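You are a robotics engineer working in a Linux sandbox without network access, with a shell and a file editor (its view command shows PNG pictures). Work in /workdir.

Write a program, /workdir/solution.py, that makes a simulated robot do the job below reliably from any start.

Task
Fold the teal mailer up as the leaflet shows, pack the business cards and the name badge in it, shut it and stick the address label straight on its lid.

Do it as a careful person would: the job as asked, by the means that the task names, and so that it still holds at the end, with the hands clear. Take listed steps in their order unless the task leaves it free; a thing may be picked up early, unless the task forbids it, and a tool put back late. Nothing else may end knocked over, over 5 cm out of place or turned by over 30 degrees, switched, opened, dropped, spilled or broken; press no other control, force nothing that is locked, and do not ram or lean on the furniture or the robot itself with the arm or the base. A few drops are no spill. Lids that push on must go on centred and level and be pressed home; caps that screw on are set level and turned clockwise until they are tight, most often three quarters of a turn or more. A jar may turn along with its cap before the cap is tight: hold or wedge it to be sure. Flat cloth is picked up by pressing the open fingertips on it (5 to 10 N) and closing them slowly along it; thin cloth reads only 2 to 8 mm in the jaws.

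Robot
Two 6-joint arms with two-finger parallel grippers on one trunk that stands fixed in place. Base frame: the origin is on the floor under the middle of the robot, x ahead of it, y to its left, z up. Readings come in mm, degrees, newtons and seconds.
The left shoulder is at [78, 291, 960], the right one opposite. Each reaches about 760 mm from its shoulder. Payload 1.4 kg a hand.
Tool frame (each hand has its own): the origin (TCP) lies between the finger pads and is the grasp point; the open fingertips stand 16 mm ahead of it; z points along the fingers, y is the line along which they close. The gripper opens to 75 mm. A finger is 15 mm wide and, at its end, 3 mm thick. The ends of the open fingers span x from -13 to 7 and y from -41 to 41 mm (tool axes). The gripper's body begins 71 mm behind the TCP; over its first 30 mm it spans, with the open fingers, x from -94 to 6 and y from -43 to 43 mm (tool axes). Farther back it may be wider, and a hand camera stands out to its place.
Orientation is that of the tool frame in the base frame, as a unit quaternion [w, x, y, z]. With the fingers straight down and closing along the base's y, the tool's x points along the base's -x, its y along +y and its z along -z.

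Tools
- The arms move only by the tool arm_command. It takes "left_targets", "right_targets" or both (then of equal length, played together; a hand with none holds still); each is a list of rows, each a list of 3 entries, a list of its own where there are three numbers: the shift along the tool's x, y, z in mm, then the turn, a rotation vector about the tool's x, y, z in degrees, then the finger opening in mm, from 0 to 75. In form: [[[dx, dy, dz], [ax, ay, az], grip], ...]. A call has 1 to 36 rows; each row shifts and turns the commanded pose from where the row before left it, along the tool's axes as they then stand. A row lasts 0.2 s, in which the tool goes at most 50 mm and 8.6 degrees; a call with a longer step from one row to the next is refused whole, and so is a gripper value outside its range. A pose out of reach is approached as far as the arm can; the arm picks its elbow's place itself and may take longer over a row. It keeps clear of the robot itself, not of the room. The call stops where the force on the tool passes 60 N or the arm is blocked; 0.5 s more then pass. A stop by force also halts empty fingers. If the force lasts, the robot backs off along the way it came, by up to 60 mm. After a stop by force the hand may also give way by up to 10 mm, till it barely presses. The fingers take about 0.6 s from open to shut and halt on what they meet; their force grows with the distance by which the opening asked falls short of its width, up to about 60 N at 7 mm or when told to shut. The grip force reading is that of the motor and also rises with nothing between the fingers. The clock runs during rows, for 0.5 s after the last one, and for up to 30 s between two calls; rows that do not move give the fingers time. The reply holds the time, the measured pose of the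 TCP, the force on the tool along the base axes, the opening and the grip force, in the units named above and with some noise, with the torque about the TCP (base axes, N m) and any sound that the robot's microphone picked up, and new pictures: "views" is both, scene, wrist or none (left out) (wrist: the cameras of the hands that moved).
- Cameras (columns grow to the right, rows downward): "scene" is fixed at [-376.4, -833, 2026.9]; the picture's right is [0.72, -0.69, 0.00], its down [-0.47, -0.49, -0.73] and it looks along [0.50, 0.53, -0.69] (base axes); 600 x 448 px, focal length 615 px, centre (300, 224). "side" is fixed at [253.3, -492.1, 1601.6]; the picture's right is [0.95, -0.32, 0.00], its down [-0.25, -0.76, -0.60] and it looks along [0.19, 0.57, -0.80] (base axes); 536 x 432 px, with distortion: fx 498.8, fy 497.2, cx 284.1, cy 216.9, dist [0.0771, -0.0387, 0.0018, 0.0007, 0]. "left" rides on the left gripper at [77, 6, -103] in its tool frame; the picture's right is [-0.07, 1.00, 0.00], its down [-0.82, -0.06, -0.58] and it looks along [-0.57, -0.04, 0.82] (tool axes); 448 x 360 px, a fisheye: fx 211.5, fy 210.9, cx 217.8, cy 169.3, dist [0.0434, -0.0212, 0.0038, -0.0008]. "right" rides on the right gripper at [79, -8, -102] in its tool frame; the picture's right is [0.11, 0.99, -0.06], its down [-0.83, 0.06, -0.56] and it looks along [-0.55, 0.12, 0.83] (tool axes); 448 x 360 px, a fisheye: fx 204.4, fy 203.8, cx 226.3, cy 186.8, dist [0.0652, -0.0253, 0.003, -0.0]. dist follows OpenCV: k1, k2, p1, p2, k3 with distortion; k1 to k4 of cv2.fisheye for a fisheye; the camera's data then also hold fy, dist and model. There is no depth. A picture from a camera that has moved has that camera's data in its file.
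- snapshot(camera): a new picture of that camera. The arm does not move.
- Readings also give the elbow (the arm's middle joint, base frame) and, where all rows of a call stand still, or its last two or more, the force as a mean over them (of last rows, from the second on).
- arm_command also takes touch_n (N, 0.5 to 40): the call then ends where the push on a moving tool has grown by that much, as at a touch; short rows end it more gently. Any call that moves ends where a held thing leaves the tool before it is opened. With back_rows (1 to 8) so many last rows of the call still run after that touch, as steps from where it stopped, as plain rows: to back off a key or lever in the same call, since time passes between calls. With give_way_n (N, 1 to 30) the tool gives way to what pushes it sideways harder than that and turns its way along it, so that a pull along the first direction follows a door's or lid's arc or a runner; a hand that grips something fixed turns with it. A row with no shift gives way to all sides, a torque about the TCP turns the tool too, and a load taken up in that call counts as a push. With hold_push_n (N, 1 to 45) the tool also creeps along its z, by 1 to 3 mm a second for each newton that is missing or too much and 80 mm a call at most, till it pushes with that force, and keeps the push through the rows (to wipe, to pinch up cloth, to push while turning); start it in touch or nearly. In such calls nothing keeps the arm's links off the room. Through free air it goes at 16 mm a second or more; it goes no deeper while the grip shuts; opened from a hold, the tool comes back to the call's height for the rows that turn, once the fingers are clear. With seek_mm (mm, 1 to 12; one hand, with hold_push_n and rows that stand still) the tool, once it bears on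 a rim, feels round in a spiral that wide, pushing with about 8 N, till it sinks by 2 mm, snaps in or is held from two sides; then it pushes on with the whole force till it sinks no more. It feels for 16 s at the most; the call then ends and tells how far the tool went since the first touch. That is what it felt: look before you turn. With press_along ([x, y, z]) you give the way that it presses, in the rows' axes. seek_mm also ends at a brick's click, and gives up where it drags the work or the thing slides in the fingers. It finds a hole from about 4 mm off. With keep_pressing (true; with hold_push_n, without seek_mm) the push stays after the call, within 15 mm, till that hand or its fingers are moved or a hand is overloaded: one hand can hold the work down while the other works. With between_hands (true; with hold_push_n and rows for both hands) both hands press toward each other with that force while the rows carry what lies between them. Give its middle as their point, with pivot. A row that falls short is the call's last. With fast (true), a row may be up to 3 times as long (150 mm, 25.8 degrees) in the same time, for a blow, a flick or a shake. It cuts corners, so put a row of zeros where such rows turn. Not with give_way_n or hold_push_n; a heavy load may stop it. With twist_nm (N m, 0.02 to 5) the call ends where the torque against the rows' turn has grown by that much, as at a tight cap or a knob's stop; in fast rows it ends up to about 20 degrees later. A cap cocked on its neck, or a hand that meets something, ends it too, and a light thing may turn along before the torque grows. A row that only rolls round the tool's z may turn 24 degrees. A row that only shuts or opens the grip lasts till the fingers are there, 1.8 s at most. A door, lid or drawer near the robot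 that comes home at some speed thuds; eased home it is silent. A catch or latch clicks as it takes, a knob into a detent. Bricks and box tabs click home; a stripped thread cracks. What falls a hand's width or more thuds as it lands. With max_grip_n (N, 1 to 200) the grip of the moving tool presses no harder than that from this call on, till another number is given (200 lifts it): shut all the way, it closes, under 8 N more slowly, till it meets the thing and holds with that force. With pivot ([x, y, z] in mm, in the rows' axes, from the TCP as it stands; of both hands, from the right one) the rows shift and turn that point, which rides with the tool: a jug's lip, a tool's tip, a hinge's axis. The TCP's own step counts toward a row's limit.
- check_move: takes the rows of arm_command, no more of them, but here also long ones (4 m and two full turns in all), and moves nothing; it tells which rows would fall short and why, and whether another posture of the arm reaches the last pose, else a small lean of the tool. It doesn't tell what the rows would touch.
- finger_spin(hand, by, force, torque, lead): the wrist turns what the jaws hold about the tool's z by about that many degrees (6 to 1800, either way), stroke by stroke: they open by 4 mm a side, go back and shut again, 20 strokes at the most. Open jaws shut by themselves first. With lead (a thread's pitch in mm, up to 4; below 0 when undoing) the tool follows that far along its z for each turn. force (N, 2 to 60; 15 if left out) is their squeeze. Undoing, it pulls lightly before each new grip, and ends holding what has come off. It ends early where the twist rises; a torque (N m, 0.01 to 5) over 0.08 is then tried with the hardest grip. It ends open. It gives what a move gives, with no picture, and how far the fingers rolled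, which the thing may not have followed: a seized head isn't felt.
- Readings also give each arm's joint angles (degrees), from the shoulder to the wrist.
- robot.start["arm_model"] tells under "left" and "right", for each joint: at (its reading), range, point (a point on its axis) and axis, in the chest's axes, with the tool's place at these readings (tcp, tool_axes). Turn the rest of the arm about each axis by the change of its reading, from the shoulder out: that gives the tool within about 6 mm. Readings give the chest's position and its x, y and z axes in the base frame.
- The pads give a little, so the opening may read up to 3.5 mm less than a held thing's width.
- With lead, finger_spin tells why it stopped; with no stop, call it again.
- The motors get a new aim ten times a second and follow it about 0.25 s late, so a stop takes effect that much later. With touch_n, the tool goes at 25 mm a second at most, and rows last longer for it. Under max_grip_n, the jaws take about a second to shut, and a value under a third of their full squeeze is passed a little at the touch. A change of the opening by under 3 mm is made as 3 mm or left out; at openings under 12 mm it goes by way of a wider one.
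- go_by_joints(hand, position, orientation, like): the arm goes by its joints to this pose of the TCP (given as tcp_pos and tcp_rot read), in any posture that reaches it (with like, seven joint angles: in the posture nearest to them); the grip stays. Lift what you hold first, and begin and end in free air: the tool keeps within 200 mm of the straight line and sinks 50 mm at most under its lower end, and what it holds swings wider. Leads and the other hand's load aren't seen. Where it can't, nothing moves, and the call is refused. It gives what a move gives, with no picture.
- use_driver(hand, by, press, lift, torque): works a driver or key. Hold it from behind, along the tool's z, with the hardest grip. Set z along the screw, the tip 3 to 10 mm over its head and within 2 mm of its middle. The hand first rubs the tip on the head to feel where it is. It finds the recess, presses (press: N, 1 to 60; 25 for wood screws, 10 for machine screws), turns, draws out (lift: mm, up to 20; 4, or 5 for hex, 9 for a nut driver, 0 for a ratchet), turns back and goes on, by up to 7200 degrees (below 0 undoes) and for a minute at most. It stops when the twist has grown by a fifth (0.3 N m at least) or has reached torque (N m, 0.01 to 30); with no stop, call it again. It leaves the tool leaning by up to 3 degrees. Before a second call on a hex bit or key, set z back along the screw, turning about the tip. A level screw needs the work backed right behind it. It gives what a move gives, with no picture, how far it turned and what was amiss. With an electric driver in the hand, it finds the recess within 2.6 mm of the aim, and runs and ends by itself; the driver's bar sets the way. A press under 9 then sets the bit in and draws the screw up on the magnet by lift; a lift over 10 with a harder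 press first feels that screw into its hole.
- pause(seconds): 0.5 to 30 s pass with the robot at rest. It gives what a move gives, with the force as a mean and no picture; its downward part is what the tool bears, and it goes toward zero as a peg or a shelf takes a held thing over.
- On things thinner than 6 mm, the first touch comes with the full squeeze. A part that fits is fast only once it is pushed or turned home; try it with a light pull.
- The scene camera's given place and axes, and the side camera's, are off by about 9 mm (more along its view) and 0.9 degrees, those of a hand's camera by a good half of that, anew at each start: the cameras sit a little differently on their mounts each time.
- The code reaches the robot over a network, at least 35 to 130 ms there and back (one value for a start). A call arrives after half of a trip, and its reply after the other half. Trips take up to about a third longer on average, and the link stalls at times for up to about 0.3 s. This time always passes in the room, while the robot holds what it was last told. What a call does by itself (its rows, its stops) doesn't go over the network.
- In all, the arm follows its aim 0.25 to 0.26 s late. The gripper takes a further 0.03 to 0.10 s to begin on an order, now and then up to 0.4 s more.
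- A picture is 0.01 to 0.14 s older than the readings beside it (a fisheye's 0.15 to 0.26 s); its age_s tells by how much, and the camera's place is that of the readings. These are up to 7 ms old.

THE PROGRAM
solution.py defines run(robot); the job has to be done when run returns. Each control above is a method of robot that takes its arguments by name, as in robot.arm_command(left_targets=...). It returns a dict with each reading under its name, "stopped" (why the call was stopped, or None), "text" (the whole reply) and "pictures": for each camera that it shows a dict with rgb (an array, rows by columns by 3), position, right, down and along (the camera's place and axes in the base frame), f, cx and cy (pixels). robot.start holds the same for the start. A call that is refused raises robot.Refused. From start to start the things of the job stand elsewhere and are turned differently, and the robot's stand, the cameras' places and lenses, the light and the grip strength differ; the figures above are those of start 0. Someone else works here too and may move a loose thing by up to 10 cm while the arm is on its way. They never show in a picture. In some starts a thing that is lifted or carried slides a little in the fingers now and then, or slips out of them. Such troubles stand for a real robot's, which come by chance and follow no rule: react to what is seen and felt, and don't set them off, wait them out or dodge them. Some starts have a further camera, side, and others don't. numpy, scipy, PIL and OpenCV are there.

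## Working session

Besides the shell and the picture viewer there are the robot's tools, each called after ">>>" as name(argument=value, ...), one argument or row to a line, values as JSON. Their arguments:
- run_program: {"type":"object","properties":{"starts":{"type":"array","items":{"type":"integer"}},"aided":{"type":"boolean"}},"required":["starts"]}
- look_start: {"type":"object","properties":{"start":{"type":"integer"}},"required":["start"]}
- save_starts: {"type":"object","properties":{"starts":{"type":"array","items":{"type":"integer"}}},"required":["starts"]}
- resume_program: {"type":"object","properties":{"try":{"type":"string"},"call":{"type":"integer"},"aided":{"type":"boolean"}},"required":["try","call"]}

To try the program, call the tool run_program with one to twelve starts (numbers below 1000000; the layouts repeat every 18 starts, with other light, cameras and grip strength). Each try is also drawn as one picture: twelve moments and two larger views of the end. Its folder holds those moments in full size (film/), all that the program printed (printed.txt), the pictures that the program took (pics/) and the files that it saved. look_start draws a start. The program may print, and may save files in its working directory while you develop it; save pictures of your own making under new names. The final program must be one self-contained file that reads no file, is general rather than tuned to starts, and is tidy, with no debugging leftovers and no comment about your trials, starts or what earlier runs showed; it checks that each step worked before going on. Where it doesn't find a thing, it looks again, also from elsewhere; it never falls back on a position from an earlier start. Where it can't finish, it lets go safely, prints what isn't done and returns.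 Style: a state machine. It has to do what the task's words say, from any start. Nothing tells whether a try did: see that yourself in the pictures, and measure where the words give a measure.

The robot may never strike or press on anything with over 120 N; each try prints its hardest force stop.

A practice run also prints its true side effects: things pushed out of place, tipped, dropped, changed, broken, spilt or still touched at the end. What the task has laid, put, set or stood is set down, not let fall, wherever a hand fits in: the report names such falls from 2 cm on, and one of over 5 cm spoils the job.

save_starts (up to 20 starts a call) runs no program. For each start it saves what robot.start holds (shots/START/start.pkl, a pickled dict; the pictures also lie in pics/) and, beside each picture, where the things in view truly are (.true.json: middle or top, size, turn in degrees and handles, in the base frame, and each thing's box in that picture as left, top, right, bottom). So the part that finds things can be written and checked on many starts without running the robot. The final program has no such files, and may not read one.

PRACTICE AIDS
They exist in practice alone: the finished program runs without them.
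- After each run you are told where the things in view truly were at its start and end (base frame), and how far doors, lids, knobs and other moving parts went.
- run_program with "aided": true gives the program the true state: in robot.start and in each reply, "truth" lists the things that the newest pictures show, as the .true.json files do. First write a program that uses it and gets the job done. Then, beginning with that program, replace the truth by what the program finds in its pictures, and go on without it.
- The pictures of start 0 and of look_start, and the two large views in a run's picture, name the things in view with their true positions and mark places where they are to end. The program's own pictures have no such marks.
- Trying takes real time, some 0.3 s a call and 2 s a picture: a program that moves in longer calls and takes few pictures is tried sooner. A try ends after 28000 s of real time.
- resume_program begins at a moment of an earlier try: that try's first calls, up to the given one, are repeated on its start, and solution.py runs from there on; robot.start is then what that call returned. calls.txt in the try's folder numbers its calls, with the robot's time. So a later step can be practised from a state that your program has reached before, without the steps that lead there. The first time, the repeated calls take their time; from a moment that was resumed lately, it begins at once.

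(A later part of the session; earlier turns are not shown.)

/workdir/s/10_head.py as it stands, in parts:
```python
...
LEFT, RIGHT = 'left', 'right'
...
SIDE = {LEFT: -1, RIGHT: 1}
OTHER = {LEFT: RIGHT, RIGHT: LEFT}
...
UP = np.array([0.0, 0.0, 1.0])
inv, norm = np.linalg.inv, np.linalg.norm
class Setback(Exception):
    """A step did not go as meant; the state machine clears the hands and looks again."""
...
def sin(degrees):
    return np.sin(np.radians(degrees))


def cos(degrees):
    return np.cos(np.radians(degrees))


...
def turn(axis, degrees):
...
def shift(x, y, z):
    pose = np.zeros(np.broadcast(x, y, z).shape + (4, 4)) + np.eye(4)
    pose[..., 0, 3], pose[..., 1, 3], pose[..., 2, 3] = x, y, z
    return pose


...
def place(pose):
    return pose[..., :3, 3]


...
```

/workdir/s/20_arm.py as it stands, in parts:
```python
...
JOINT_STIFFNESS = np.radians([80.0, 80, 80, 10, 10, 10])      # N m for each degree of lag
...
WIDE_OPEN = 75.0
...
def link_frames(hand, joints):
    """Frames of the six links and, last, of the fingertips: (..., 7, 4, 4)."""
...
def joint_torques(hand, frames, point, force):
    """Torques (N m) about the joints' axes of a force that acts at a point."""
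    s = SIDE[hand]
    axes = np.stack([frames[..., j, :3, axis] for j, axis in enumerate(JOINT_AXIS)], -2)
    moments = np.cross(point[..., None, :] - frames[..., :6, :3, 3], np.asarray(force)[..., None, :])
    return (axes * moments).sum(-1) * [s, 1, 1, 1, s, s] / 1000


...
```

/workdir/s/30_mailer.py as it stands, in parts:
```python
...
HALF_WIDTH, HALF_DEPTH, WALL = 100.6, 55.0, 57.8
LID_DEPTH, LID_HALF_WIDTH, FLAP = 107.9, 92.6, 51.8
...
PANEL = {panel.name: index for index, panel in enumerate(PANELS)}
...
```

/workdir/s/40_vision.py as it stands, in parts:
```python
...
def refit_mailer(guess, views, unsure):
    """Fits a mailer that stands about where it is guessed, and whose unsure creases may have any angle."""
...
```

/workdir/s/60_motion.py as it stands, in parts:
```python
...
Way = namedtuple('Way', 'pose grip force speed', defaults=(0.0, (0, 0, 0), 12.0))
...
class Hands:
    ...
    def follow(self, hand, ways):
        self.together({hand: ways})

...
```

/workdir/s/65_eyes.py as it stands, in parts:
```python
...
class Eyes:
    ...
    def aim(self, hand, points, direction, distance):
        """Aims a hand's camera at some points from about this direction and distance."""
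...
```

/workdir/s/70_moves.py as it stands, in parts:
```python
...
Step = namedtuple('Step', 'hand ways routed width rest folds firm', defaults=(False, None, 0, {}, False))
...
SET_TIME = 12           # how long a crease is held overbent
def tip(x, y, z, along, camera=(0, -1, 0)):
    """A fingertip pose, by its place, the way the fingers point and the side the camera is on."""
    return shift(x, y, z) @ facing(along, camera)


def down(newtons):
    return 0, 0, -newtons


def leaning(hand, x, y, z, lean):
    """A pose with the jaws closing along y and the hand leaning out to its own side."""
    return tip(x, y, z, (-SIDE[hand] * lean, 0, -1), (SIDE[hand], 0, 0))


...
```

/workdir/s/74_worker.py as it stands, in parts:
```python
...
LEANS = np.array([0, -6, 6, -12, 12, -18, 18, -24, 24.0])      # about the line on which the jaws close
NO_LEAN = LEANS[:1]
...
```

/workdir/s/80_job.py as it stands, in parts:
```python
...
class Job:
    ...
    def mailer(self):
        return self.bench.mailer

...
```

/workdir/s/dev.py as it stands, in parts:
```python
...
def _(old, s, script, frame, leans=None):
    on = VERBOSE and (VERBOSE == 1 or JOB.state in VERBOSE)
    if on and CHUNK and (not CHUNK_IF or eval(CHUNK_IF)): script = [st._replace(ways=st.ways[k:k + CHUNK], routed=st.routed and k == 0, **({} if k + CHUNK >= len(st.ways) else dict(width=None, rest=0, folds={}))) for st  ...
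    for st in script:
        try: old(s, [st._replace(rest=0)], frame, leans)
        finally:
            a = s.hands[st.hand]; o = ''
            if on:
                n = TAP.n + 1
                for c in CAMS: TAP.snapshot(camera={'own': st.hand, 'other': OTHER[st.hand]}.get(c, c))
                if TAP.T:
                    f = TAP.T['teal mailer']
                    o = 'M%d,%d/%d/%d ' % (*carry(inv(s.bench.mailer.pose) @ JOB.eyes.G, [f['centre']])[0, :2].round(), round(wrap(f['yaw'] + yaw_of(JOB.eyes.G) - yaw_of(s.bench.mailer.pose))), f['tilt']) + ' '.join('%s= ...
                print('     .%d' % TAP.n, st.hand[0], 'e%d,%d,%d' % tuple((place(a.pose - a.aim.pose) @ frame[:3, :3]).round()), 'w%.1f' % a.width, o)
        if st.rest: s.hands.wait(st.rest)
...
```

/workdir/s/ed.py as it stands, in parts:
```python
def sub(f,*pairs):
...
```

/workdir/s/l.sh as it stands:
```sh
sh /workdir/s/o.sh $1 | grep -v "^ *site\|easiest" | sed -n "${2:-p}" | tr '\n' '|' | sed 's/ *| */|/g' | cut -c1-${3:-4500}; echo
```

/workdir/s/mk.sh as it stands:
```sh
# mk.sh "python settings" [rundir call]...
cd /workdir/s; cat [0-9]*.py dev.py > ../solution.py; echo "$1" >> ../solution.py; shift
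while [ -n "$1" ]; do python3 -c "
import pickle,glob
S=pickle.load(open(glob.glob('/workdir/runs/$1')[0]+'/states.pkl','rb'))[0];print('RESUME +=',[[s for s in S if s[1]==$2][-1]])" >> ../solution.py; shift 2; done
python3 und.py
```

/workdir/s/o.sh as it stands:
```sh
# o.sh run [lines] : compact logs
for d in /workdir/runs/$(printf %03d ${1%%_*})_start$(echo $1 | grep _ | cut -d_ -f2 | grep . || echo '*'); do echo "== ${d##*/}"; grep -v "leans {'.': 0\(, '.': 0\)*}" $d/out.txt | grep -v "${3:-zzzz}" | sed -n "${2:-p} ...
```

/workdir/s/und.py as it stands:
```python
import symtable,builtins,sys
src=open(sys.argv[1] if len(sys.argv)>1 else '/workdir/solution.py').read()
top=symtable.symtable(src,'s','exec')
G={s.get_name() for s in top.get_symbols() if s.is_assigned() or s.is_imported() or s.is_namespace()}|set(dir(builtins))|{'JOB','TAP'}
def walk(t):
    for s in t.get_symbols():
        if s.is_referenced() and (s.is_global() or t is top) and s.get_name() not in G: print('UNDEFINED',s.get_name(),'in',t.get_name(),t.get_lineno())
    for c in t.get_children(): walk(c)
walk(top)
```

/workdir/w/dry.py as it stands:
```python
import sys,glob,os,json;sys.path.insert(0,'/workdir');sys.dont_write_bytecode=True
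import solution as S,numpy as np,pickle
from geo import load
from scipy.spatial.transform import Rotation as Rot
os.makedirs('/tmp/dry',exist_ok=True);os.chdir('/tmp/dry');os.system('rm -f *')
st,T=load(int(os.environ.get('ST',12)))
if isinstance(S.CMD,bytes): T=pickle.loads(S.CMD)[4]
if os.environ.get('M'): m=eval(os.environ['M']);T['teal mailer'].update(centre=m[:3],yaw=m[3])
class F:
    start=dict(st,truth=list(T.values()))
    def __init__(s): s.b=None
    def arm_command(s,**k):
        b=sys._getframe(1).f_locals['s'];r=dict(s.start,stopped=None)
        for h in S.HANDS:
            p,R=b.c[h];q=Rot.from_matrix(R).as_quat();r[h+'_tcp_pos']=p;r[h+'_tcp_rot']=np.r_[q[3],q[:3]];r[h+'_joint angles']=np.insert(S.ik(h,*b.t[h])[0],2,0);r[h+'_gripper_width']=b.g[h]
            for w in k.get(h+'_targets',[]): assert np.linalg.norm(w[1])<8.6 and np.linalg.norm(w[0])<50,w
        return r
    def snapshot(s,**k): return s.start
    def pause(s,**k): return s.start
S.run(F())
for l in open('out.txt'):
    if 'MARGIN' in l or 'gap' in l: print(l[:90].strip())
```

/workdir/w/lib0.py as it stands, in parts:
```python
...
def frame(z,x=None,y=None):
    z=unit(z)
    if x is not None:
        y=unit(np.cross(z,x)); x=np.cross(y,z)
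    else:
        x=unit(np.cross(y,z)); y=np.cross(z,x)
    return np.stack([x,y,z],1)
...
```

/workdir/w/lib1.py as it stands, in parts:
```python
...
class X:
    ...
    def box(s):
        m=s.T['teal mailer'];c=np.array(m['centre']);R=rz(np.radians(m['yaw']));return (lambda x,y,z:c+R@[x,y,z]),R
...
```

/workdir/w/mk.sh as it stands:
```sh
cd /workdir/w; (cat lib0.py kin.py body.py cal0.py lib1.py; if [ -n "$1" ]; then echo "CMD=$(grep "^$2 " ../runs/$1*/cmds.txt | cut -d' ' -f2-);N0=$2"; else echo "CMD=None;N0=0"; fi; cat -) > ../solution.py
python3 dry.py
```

```bash
cd /workdir/s && cat > /tmp/e.py <<'EOF'
from ed import sub
sub('70', "# Stages of shutting…def press_steps", '''def tuck_stages(lid, flap):
    """The way of tucking in: the lid's angle, the flap's, how far down the flap the finger is, and the hand's tilt.

    A lid that stands stiffly bears a fingertip on the flap's face. One that hangs ajar would give way
    to that, so there the finger's flat draws the flap in by its edge."""
    if lid < 36:
        held = 1.5 * max(lid, 0) + 2
        tilt = 5 + 0.45 * held
        corners = [(lid, flap, 42, tilt), (held, 84, 42, tilt), (held, 114, 38, tilt)]
    else:
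        corners = [(lid, flap, 62, np.clip(lid + flap - 100, 3, 20)), (50, max(flap, 72), 62, 13), (49, 92, 61, 17), (48, 114, 60, 20), (50, 115, 42, 27)]
    corners = np.array(corners + [(58, 116, 38, 30), (70, 115, 33, 26), (76, 110, 24, 15), (83, 102, 11, 6)])
    return np.vstack([np.linspace(a, b, 1 + int(norm((b - a) * [1.3, 1, 1, 0]) / 9), endpoint=False)
                      for a, b in zip(corners, corners[1:])] + [corners[-1]])


def shut_script(hand, mailer):
    """One finger bends the flap in and the other steers the lid down, while the other hand backs the box."""
    hinge = shift(-SIDE[hand] * 20, HALF_DEPTH, WALL)

    def by_flap(lid, flap, radius, tilt, slack=0.0, above=0.0):
        near = (place(turn(X, lid) @ shift(0, 0, LID_DEPTH) @ turn(X, flap) @ shift(0, 1.5, min(radius, FLAP)))
                + place(turn(X, tilt) @ shift(0, 0, min(FLAP - radius, 0))))
        span = (1 - near @ [0, cos(lid), sin(lid)]) / cos(lid - tilt)
        opening = min(span + slack, WIDE_OPEN)
        return Way(hinge @ shift(*near + above * UP) @ turn(X, tilt) @ leaning(hand, 0, (opening - slack * (radius > FLAP)) / 2, 0, 0.3), opening, speed=7)

    def on_top(push, above=0.0):
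        return Way(leaning(hand, place(hinge)[X], -36, WALL + above, 0.3), 62, down(push), 7 + above / 6)

    def behind(x, gap, z, push=0.0):
        return Way(tip(-s * x, HALF_DEPTH + 7 + gap, z, (s * 0.9, -0.1, -1)), 0, down(push))

    other, s = OTHER[hand], SIDE[hand]
    stages = tuck_stages(mailer['back'] + mailer['lid'] - 90, mailer['flap'])
    return [Step(other, [behind(150, 30, 50), behind(25, 14, 10), behind(25, 2, 6), behind(25, 2, 0), behind(25, 2, 0, 6)], True),
            Step(hand, [by_flap(*stages[0], 5, above) for above in (40, 2)], True),
            Step(hand, [by_flap(*stage) for stage in stages[1:]], steer=7),
            Step(hand, [on_top(3), on_top(8)], rest=SET_TIME),
            Step(hand, [on_top(0), on_top(0, 70)], folds={'lid': 88, 'flap': 92}),
            Step(other, [behind(25, 2, 0), behind(25, 14, 12), behind(150, 30, 50)])]


''',
"Step = namedtuple('Step', 'hand ways routed width rest folds firm', defaults=(False, None, 0, {}, False))",
"Step = namedtuple('Step', 'hand ways routed width rest folds firm steer', defaults=(False, None, 0, {}, False, 0))",
"really reached the last waypoint.\"\"\"", "really reached the last waypoint. steer: the force that the\nhand may add to keep to every waypoint.\"\"\"")
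sub('74', "            self.hands.follow(step.hand, ways)\n", "            if step.steer:\n                self.hands.steer(step.hand, ways, step.steer)\n            else:\n                self.hands.follow(step.hand, ways)\n")
sub('60', "    def row_toward(self", '''    def force_to_move(self, offset):
        """The force at the fingertips that makes the soft joints give by this much."""
        frames = link_frames(self.hand, self.joints)
        levers = joint_torques(self.hand, frames, place(frames[6]), np.eye(3))
        return np.linalg.solve(1000 * np.radians(levers / JOINT_STIFFNESS) @ levers.T + np.eye(3), offset)

    def row_toward(self''',
"    def let_go(self", '''    def steer(self, hand, ways, most):
        """Goes from waypoint to waypoint against a light load, adding what force it takes to pass through them."""
        arm = self[hand]
        extra = np.subtract(arm.aim.force, ways[0].force, dtype=float)
        for way in ways:
            for _ in range(3):
                self.follow(hand, [way._replace(force=way.force + extra)])
                lag = place(way.pose - arm.pose)
                extra += arm.force_to_move(lag * max(0, 1 - 1.5 / norm(lag)))
                extra /= max(1, norm(extra) / most)
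                if norm(lag) < 4.5:
                    break
            if norm(lag) > 16:
                raise Setback(f'something holds the {hand} hand back')

    def let_go(self''')
sub('40', "def refit_mailer(guess, views, unsure):", "def refit_mailer(guess, views, unsure, movable):",
"slack / 2], 4, [1] * 3", "slack / 2], np.where(free, 4, 0.5), [1] * 3",
"angles = np.where(loose | (np.abs(fit.mailer.angles - guess.angles) > 12), fit", "angles = np.where(free & (loose | (np.abs(fit.mailer.angles - guess.angles) > 12)), fit",
"    loose = np.isin(list(PANEL), [*unsure, 'front', 'back', 'lid'])\n", "    free, loose = (np.isin(list(PANEL), list(names)) for names in (movable, [*unsure, 'front', 'back', 'lid']))\n",
"fit = refit_mailer(start, views, creases)", "fit = refit_mailer(start, views, creases, movable)")
sub('dev', "'w%.1f' % a.width, o)", "'w%.1f' % a.width, 'F%.1f,%.1f,%.1f' % tuple(a.aim.force @ frame[:3, :3]) * bool(st.steer), o)")
EOF
PYTHONPATH=. python3 /tmp/e.py; cat ed.py; sh mk.sh "VERBOSE=('shut',);CHUNK=2;CHUNK_IF='len(script)==6';LIMIT=1" 090_start5 480 090_start5 497; sed -i 's/for k in range(0, len(st.ways), CHUNK)\]/for k in range(0, len(st.ways), CHUNK)]/' dev.py; python3 dry.py 90 5 480; python3 dry.py 90 5 497
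```

```text
def sub(f,*pairs):
    import glob
    f=glob.glob('/workdir/s/'+f+'*.py')[0];s=open(f).read()
    for a,b in zip(pairs[::2],pairs[1::2]):
        if '…' in a:
            p,q=a.split('…');assert s.count(p)==1,(f,s.count(p),p);i=s.index(p);j=s.index(q,i+len(p));s=s[:i]+b+s[j:]
        else: assert s.count(a)==1,(f,s.count(a),a);s=s.replace(a,b)
    open(f,'w').write(s)
shut shut take_label stick_label press_label inspect 67
shut shut take_label stick_label press_label inspect 59
```

>>> resume_program(
  try="090_start5",
  call=480,
  aided=true,
)

```text
start 5: the program ran to its end; ended at 1302 s after 76 calls; force stops 0; side effects: none; picture: runs/095_start5/film.png
truly, at the start (base frame, mm): teal mailer middle [428.0, 38.0, 754.0], turned -95.0 degrees; business cards middle [471.0, -292.0, 762.0], turned 172.0 degrees; teal mailer inside top [432.0, 38.0, 755.0], turned -95.0 degrees; name badge middle [328.0, -326.0, 761.0], turned 157.0 degrees; address label middle [622.0, 307.0, 828.0], turned -91.0 degrees; teal mailer right front ear middle [334.0, -76.0, 754.0], turned to -0.0 degrees (shut 90.0, open 0.0); teal mailer right inner wall middle [410.0, -153.0, 754.0], turned to 0.0 degrees (shut 90.0, open 0.0); teal mailer right wall top middle [413.0, -122.0, 754.0], turned to 0.0 degrees (shut 90.0, open 0.0); teal mailer right outer wall middle [416.0, -91.0, 754.0], turned to 0.0 degrees (shut 90.0, open 0.0); teal mailer front wall middle [345.0, 46.0, 754.0], turned to 0.0 degrees (shut 90.0, open 0.0); teal mailer right back ear middle [498.0, -92.0, 754.0], turned to 0.0 degrees (shut 90.0, open 0.0); teal mailer back wall middle [512.0, 30.0, 754.0], turned to -0.0 degrees (shut 90.0, open 0.0); teal mailer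 right lid wing middle [585.0, -91.0, 754.0], turned to 0.0 degrees (shut 90.0, open 0.0); teal mailer left front ear middle [358.0, 168.0, 754.0], turned to -0.0 degrees (shut 90.0, open 0.0); teal mailer left inner wall middle [446.0, 229.0, 754.0], turned to 0.0 degrees (shut 90.0, open 0.0); teal mailer lid middle [594.0, 22.0, 754.0], turned to -0.0 degrees (shut 90.0, open 0.0)
truly, at the end (base frame, mm): teal mailer middle [398.0, -47.0, 754.0], turned -88.0 degrees; business cards middle [403.0, -82.0, 764.0], turned -178.0 degrees; name badge middle [404.0, -14.0, 763.0], turned -172.0 degrees; address label middle [622.0, 307.0, 828.0], turned -91.0 degrees; teal mailer left wall top middle [395.0, 51.0, 812.0], turned to 87.3 degrees (shut 90.0, open 0.0); teal mailer right wall top middle [402.0, -146.0, 812.0], turned to 87.5 degrees (shut 90.0, open 0.0); teal mailer lid middle [398.0, -47.0, 810.0], turned to 91.1 degrees (shut 90.0, open 0.0); teal mailer left lid wing middle [394.0, 40.0, 789.0], turned to 103.0 degrees (shut 90.0, open 0.0); teal mailer left inner wall middle [395.0, 49.0, 784.0], turned to 92.6 degrees (shut 90.0, open 0.0); teal mailer right lid wing middle [401.0, -135.0, 789.0], turned to 103.0 degrees (shut 90.0, open 0.0); teal mailer left outer wall middle [395.0, 54.0, 783.0], turned to 89.6 degrees (shut 90.0, open 0.0); teal mailer right inner wall middle [402.0, -143.0, 784.0], turned to 92.4 degrees (shut 90.0, open 0.0); teal mailer right outer wall middle [402.0, -148.0, 783.0], turned to 89.6 degrees (shut 90.0, open 0.0); teal mailer back wall middle [453.0, -45.0, 783.0], turned to 91.1 degrees (shut 90.0, open 0.0); teal mailer tuck flap middle [345.0, -49.0, 782.0], turned to 88.5 degrees (shut 90.0, open 0.0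); teal mailer front wall middle [343.0, -49.0, 783.0], turned to 89.3 degrees (shut 90.0, open 0.0)
truly, parts that move: teal mailer right front ear turns from 90 (shut) to 0 (open) degrees: -0 at the start, -0 to -0 on the way, -0 at the end; teal mailer right inner wall turns from 90 (shut) to 0 (open) degrees: 0 at the start, 0 to 92.5 on the way, 92.4 at the end; teal mailer right wall top turns from 90 (shut) to 0 (open) degrees: 0 at the start, 0 to 87.5 on the way, 87.5 at the end; teal mailer right outer wall turns from 90 (shut) to 0 (open) degrees: 0 at the start, 0 to 89.6 on the way, 89.6 at the end; teal mailer front wall turns from 90 (shut) to 0 (open) degrees: 0 at the start, 0 to 90.3 on the way, 89.3 at the end; teal mailer right back ear turns from 90 (shut) to 0 (open) degrees: 0 at the start, 0 to 0 on the way, 0 at the end; teal mailer back wall turns from 90 (shut) to 0 (open) degrees: -0 at the start, -0 to 91.3 on the way, 91.1 at the end; teal mailer right lid wing turns from 90 (shut) to 0 (open) degrees: 0 at the start, 0 to 103.2 on the way, 103 at the end
```

>>> resume_program(
  try="090_start5",
  call=497,
  aided=true,
)

```text
start 5: the program ran to its end; ended at 1349 s after 71 calls; force stops 0; side effects: none; picture: runs/096_start5/film.png
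truly, at the start (base frame, mm): teal mailer middle [428.0, 38.0, 754.0], turned -95.0 degrees; business cards middle [471.0, -292.0, 762.0], turned 172.0 degrees; teal mailer inside top [432.0, 38.0, 755.0], turned -95.0 degrees; name badge middle [328.0, -326.0, 761.0], turned 157.0 degrees; address label middle [622.0, 307.0, 828.0], turned -91.0 degrees; teal mailer right front ear middle [334.0, -76.0, 754.0], turned to -0.0 degrees (shut 90.0, open 0.0); teal mailer right inner wall middle [410.0, -153.0, 754.0], turned to 0.0 degrees (shut 90.0, open 0.0); teal mailer right wall top middle [413.0, -122.0, 754.0], turned to 0.0 degrees (shut 90.0, open 0.0); teal mailer right outer wall middle [416.0, -91.0, 754.0], turned to 0.0 degrees (shut 90.0, open 0.0); teal mailer front wall middle [345.0, 46.0, 754.0], turned to 0.0 degrees (shut 90.0, open 0.0); teal mailer right back ear middle [498.0, -92.0, 754.0], turned to 0.0 degrees (shut 90.0, open 0.0); teal mailer back wall middle [512.0, 30.0, 754.0], turned to -0.0 degrees (shut 90.0, open 0.0); teal mailer right lid wing middle [585.0, -91.0, 754.0], turned to 0.0 degrees (shut 90.0, open 0.0); teal mailer left front ear middle [358.0, 168.0, 754.0], turned to -0.0 degrees (shut 90.0, open 0.0); teal mailer left inner wall middle [446.0, 229.0, 754.0], turned to 0.0 degrees (shut 90.0, open 0.0); teal mailer lid middle [594.0, 22.0, 754.0], turned to -0.0 degrees (shut 90.0, open 0.0)
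truly, at the end (base frame, mm): teal mailer middle [453.0, 8.0, 754.0], turned -106.0 degrees; name badge middle [468.0, 39.0, 763.0], turned 170.0 degrees; address label middle [622.0, 307.0, 828.0], turned -91.0 degrees; teal mailer tuck flap middle [396.0, 24.0, 863.0], turned to 54.2 degrees (shut 90.0, open 0.0); teal mailer lid middle [462.0, 5.0, 842.0], turned to 55.1 degrees (shut 90.0, open 0.0); teal mailer right lid wing middle [426.0, -76.0, 825.0], turned to 102.9 degrees (shut 90.0, open 0.0); teal mailer right wall top middle [426.0, -87.0, 812.0], turned to 87.4 degrees (shut 90.0, open 0.0); teal mailer left lid wing middle [474.0, 93.0, 825.0], turned to 102.9 degrees (shut 90.0, open 0.0); teal mailer left wall top middle [480.0, 103.0, 812.0], turned to 87.2 degrees (shut 90.0, open 0.0); teal mailer right outer wall middle [426.0, -90.0, 783.0], turned to 89.6 degrees (shut 90.0, open 0.0); teal mailer back wall middle [506.0, -7.0, 783.0], turned to 91.1 degrees (shut 90.0, open 0.0); teal mailer front wall middle [401.0, 23.0, 783.0], turned to 90.7 degrees (shut 90.0, open 0.0); teal mailer left front ear middle [451.0, 111.0, 781.0], turned to 89.5 degrees (shut 90.0, open 0.0); teal mailer left outer wall middle [481.0, 105.0, 783.0], turned to 89.6 degrees (shut 90.0, open 0.0); label feeder middle [666.0, 306.0, 790.0], turned -91.0 degrees; leaflet middle [851.0, -93.0, 886.0], turned -96.0 degrees
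truly, parts that move: teal mailer right front ear turns from 90 (shut) to 0 (open) degrees: -0 at the start, -0 to -0 on the way, -0 at the end; teal mailer right inner wall turns from 90 (shut) to 0 (open) degrees: 0 at the start, 0 to 0 on the way, 0 at the end; teal mailer right wall top turns from 90 (shut) to 0 (open) degrees: 0 at the start, 0 to 87.5 on the way, 87.4 at the end; teal mailer right outer wall turns from 90 (shut) to 0 (open) degrees: 0 at the start, 0 to 89.6 on the way, 89.6 at the end; teal mailer front wall turns from 90 (shut) to 0 (open) degrees: 0 at the start, 0 to 91.3 on the way, 90.7 at the end; teal mailer right back ear turns from 90 (shut) to 0 (open) degrees: 0 at the start, 0 to 0 on the way, 0 at the end; teal mailer back wall turns from 90 (shut) to 0 (open) degrees: -0 at the start, -0 to 91.3 on the way, 91.1 at the end; teal mailer right lid wing turns from 90 (shut) to 0 (open) degrees: 0 at the start, 0 to 103 on the way, 102.9 at the end
```

```bash
cd /workdir/s && sh l.sh 95_5 'p' 2500; echo; sh l.sh 96_5 'p' 2500
```

```text
== 095_start5|#480 t1208 shut|leans {'r': 6}|.483 r e0,2,0 w1.3 M1,2/1/0|.485 r e0,0,-2 w1.3 M64,-48/7/1|.487 r e-2,2,-1 w26.2 M64,-47/7/0|T 393,-47,756/-90 fr=90 ba=90 fl=64 lfe=90 lbe=90 lw=103 lo=90 lt=87 li=93 rfe=90 rbe=90 rw=103 ro=90 rt=88 ri=92|.497 l e1,0,1 w0.0 M-1,-2/0/0|.499 l e0,1,1 w0.0 M-1,-2/0/0|.501 l e-1,0,-1 w0.0 M-1,-2/0/0|.506 r e-2,2,-1 w44.2 M-1,-2/0/0|.509 r e0,1,2 w41.0 F0.1,-0.3,0.1 M-1,-2/0/0 LID=3 fl=73|.512 r e1,1,2 w41.0 F0.2,-0.4,0.0 M-1,-2/0/0 LID=4 fl=90|.516 r e0,-1,0 w38.1 F0.0,0.0,-1.3 M-1,-1/0/0 LID=5 fl=106|.519 r e-1,-2,0 w38.1 F-0.0,0.0,-1.4 M-1,1/0/0 LID=10 fl=114|.522 r e-1,1,3 w35.5 F-0.0,0.0,-1.4 M-1,2/0/0 LID=19 fl=114|.526 r e-1,-1,0 w35.5 F-0.1,0.2,-2.4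 M-1,2/0/0 LID=34 fl=114|.531 r e0,1,0 w37.4 F0.0,0.7,-1.0 M0,5/1/0 LID=48 fl=112|.534 r e0,2,1 w40.3 F0.0,0.5,-0.9 M0,5/2/0 LID=58 fl=112|.537 r e-1,0,0 w43.8 F0.0,0.5,-0.9 M-1,6/2/0 LID=72 fl=104|.540 r e-2,2,1 w49.3 F0.0,0.5,-0.9 M-1,6/1/0 LID=77 fl=100|.543 r e-2,4,0 w53.4 F0.1,0.2,-0.8 M-1,6/1/0 LID=84 fl=95|.545 r e0,4,0 w62.4 M-1,-6/2/0 LID=91 fl=88|.548 r e0,2,-2 w62.4 M-1,-6/2/0 LID=91 fl=88|.550 l e0,0,1 w0.0 M-1,-6/2/0 LID=91 fl=88|.552 l e0,0,0 w0.0 M-1,-6/2/0 LID=91 fl=88|T 390,-47,756/-88 LID=91 fl=88|M [-1.1 0 -0.3] ?0.00 LID=85|#556 t1302 shut|#556 t1302 real 107 cpu 3|


== 096_start5|#497 t1269 shut|.503 r e-2,2,-1 w0.0 M2,1/0/0|.505 r e-1,1,1 w0.0 M2,1/0/0|.507 r e0,1,-2 w0.0 M2,1/0/0|.510 l e0,0,0 w74.6 M2,1/0/0|.513 l e0,-2,-1 w71.0 F0.0,0.1,-0.1 M3,4/0/0|.518 l e0,-3,3 w68.8 F0.3,1.6,-2.2 M3,5/0/3 fl=58|.525 l e1,5,2 w68.5 F0.3,0.4,-3.7 M3,4/1/3 fl=85|!#529 stop row 1 (left hand): the held thing left the tool|.532 l e0,-4,-2 w63.4 F0.4,0.3,0.1 M5,8/0/0 LID=70 fl=83|.537 l e-1,0,-2 w55.7 F0.4,1.9,-0.7 M5,10/-2/1 LID=69 fl=93|.540 l e-2,2,0 w42.9 F0.4,1.9,-0.7 M5,10/-2/1 LID=64 fl=93|.543 l e-1,0,0 w39.7 F0.4,1.9,-0.7 M5,11/-2/0 LID=68 fl=94|.546 l e0,1,1 w44.2 F0.4,1.9,-0.7 M5,11/-2/0 LID=74 fl=90|.549 l e1,3,1 w49.3 F0.4,1.9,-0.8 M6,11/-2/0 LID=79 fl=83|.555 l e1,4,1 w53.4 F0.1,0.6,-0.8 M6,11/-2/0 LID=84 fl=63|.557 l e0,7,2 w62.4 M5,7/-3/0 LID=87|.560 l e-2,0,-2 w62.4 M2,-1/-4/0 LID=55 fl=54|.562 r e2,-2,-4 w0.0 M2,-1/-4/0 LID=55 fl=54|.564 r e1,-2,-2 w0.0 M2,-1/-4/0 LID=55 fl=54|T 445,8,756/-106 fr=91 ba=91 LID=55 fl=54 lfe=90 lbe=90 lw=103 lo=90 lt=87 li=92 rfe=90 rbe=90 rw=103 ro=90 rt=87 ri=92|#568 t1349 shut|#568 t1349 real 101 cpu 2|
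```

```bash
cd /workdir/s && cat > /tmp/e.py <<'EOF'
from ed import sub
sub('70', "HALF_DEPTH + 7 + gap, z, (s * 0.9, -0.1, -1))", "HALF_DEPTH + 5 + gap, z, (s * 0.9, -0.03, -1))",
"behind(25, 14, 10), behind(25, 2, 6), behind(25, 2, 0), behind(25, 2, 0, 6)]", "behind(25, 16, 10), behind(25, 0, 6), behind(25, 0, 0), behind(25, 0, 0, 10)]",
"[behind(25, 2, 0), behind(25, 14, 12)", "[behind(25, 0, 0), behind(25, 16, 12)",
"(50, max(flap, 72), 62, 13), (49, 92, 61, 17), (48, 114, 60, 20), (50, 115, 42, 27)]", "(50, max(flap, 72), 65, 13), (49, 92, 65, 17), (47, 115, 64, 20), (49, 116, 42, 27)]")
sub('80', "for hand in (RIGHT, LEFT)], leans=LEANS[:5])", "for hand in (RIGHT, LEFT)], leans=NO_LEAN)")
EOF
PYTHONPATH=. python3 /tmp/e.py; sh mk.sh "VERBOSE=('shut',);CHUNK=2;CHUNK_IF='len(script)==6';LIMIT=1" 090_start5 480 090_start5 497; cat l.sh
```

```text
sh /workdir/s/o.sh $1 | grep -v "^ *site\|easiest" | sed -n "${2:-p}" | tr '\n' '|' | sed 's/ *| */|/g' | cut -c1-${3:-4500}; echo
```

>>> resume_program(
  try="090_start5",
  call=497,
  aided=true,
)

```text
start 5: the program ran to its end; ended at 1344 s after 67 calls; force stops 0; side effects: none; picture: runs/097_start5/film.png
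truly, at the start (base frame, mm): teal mailer middle [428.0, 38.0, 754.0], turned -95.0 degrees; business cards middle [471.0, -292.0, 762.0], turned 172.0 degrees; teal mailer inside top [432.0, 38.0, 755.0], turned -95.0 degrees; name badge middle [328.0, -326.0, 761.0], turned 157.0 degrees; address label middle [622.0, 307.0, 828.0], turned -91.0 degrees; teal mailer right front ear middle [334.0, -76.0, 754.0], turned to -0.0 degrees (shut 90.0, open 0.0); teal mailer right inner wall middle [410.0, -153.0, 754.0], turned to 0.0 degrees (shut 90.0, open 0.0); teal mailer right wall top middle [413.0, -122.0, 754.0], turned to 0.0 degrees (shut 90.0, open 0.0); teal mailer right outer wall middle [416.0, -91.0, 754.0], turned to 0.0 degrees (shut 90.0, open 0.0); teal mailer front wall middle [345.0, 46.0, 754.0], turned to 0.0 degrees (shut 90.0, open 0.0); teal mailer right back ear middle [498.0, -92.0, 754.0], turned to 0.0 degrees (shut 90.0, open 0.0); teal mailer back wall middle [512.0, 30.0, 754.0], turned to -0.0 degrees (shut 90.0, open 0.0); teal mailer right lid wing middle [585.0, -91.0, 754.0], turned to 0.0 degrees (shut 90.0, open 0.0); teal mailer left front ear middle [358.0, 168.0, 754.0], turned to -0.0 degrees (shut 90.0, open 0.0); teal mailer left inner wall middle [446.0, 229.0, 754.0], turned to 0.0 degrees (shut 90.0, open 0.0); teal mailer lid middle [594.0, 22.0, 754.0], turned to -0.0 degrees (shut 90.0, open 0.0)
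truly, at the end (base frame, mm): teal mailer middle [457.0, 8.0, 754.0], turned -107.0 degrees; name badge middle [471.0, 40.0, 763.0], turned 169.0 degrees; address label middle [622.0, 307.0, 828.0], turned -91.0 degrees; teal mailer right wall top middle [428.0, -86.0, 812.0], turned to 87.4 degrees (shut 90.0, open 0.0); teal mailer lid middle [457.0, 8.0, 810.0], turned to 91.4 degrees (shut 90.0, open 0.0); teal mailer right lid wing middle [431.0, -76.0, 789.0], turned to 103.0 degrees (shut 90.0, open 0.0); teal mailer left wall top middle [485.0, 103.0, 812.0], turned to 87.2 degrees (shut 90.0, open 0.0); teal mailer right inner wall middle [429.0, -84.0, 784.0], turned to 92.4 degrees (shut 90.0, open 0.0); teal mailer right outer wall middle [428.0, -88.0, 783.0], turned to 89.6 degrees (shut 90.0, open 0.0); teal mailer left lid wing middle [482.0, 92.0, 789.0], turned to 103.0 degrees (shut 90.0, open 0.0); teal mailer back wall middle [509.0, -7.0, 783.0], turned to 90.8 degrees (shut 90.0, open 0.0); teal mailer front wall middle [404.0, 24.0, 783.0], turned to 89.7 degrees (shut 90.0, open 0.0); teal mailer tuck flap middle [406.0, 24.0, 782.0], turned to 88.1 degrees (shut 90.0, open 0.0); teal mailer left inner wall middle [485.0, 100.0, 784.0], turned to 92.6 degrees (shut 90.0, open 0.0); teal mailer left front ear middle [456.0, 112.0, 781.0], turned to 89.5 degrees (shut 90.0, open 0.0); teal mailer left outer wall middle [486.0, 105.0, 783.0], turned to 89.6 degrees (shut 90.0, open 0.0)
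truly, parts that move: teal mailer right front ear turns from 90 (shut) to 0 (open) degrees: -0 at the start, -0 to -0 on the way, -0 at the end; teal mailer right inner wall turns from 90 (shut) to 0 (open) degrees: 0 at the start, 0 to 92.4 on the way, 92.4 at the end; teal mailer right wall top turns from 90 (shut) to 0 (open) degrees: 0 at the start, 0 to 87.5 on the way, 87.4 at the end; teal mailer right outer wall turns from 90 (shut) to 0 (open) degrees: 0 at the start, 0 to 89.6 on the way, 89.6 at the end; teal mailer front wall turns from 90 (shut) to 0 (open) degrees: 0 at the start, 0 to 91.3 on the way, 89.7 at the end; teal mailer right back ear turns from 90 (shut) to 0 (open) degrees: 0 at the start, 0 to 0 on the way, 0 at the end; teal mailer back wall turns from 90 (shut) to 0 (open) degrees: -0 at the start, -0 to 91.3 on the way, 90.8 at the end; teal mailer right lid wing turns from 90 (shut) to 0 (open) degrees: 0 at the start, 0 to 103 on the way, 103 at the end
```

```bash
cd /workdir/s && sh l.sh 97_5 'p' 2500
```

```text
== 097_start5|#497 t1269 shut|.503 r e-1,1,0 w0.0 M2,1/0/0|.505 r e-1,0,1 w0.0 M1,-2/-1/0|.507 r e0,0,-3 w0.0 M1,-2/-1/0|.510 l e0,-1,0 w74.6 M1,-2/-1/0 fl=59|.513 l e-1,-2,-1 w74.6 F0.0,0.3,-0.0 M1,-1/-1/0 fl=66|.516 l e-1,-1,-1 w74.6 F0.0,0.4,0.3 M1,-1/-1/0 LID=60 fl=76|.519 l e-1,-3,-2 w71.7 F0.1,0.5,0.4 M1,-1/-1/0 LID=63 fl=88|.525 l e-2,-5,-2 w65.0 F0.4,2.1,0.1 M2,1/-2/0 LID=66 fl=98|.530 l e-2,-2,-3 w56.0 F1.1,5.4,-1.3 M2,8/-4/2 LID=64 fl=100|.537 l e3,3,2 w43.2 F0.4,1.6,-0.7 M3,8/-3/0 fl=106|.540 l e0,2,1 w39.0 F0.4,1.5,-0.6 M2,9/-5/0 LID=63 fl=104|.543 l e1,2,2 w42.6 F0.3,1.2,-0.4 M2,9/-5/0 LID=73 fl=101|.548 l e1,2,1 w49.6 F0.1,0.3,-0.9 M2,9/-5/0 LID=79 fl=98|.551 l e0,2,1 w53.8 F0.1,0.2,-0.7 M2,9/-5/0 LID=84 fl=95|.553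 l e-1,3,-1 w61.4 M1,3/-5/0 LID=91 fl=88|.556 l e-1,0,-1 w61.4 M1,3/-5/0 LID=91 fl=88|.558 r e-1,1,-1 w0.0 M1,3/-5/0 LID=91 fl=88|.560 r e-1,-2,-2 w0.0 M1,3/-5/0 LID=91 fl=88|T 448,8,756/-107 fr=90 ba=91 LID=91 fl=88 lfe=90 lbe=90 lw=103 lo=90 lt=87 li=93 rfe=90 rbe=90 rw=103 ro=90 rt=87 ri=92|M [0.7 2.2 0.1] ?0.00 LID=86|#564 t1344 shut|#564 t1344 real 94 cpu 2|
```

```bash
cd /workdir/s && sed -i 's/by_flap(\*stages\[0\], 5, above)/by_flap(*stages[0], 10, above)/' 70_moves.py && sh mk.sh "VERBOSE=('fold_sides',);PATIENCE=9"
```

```text
(no output)
```

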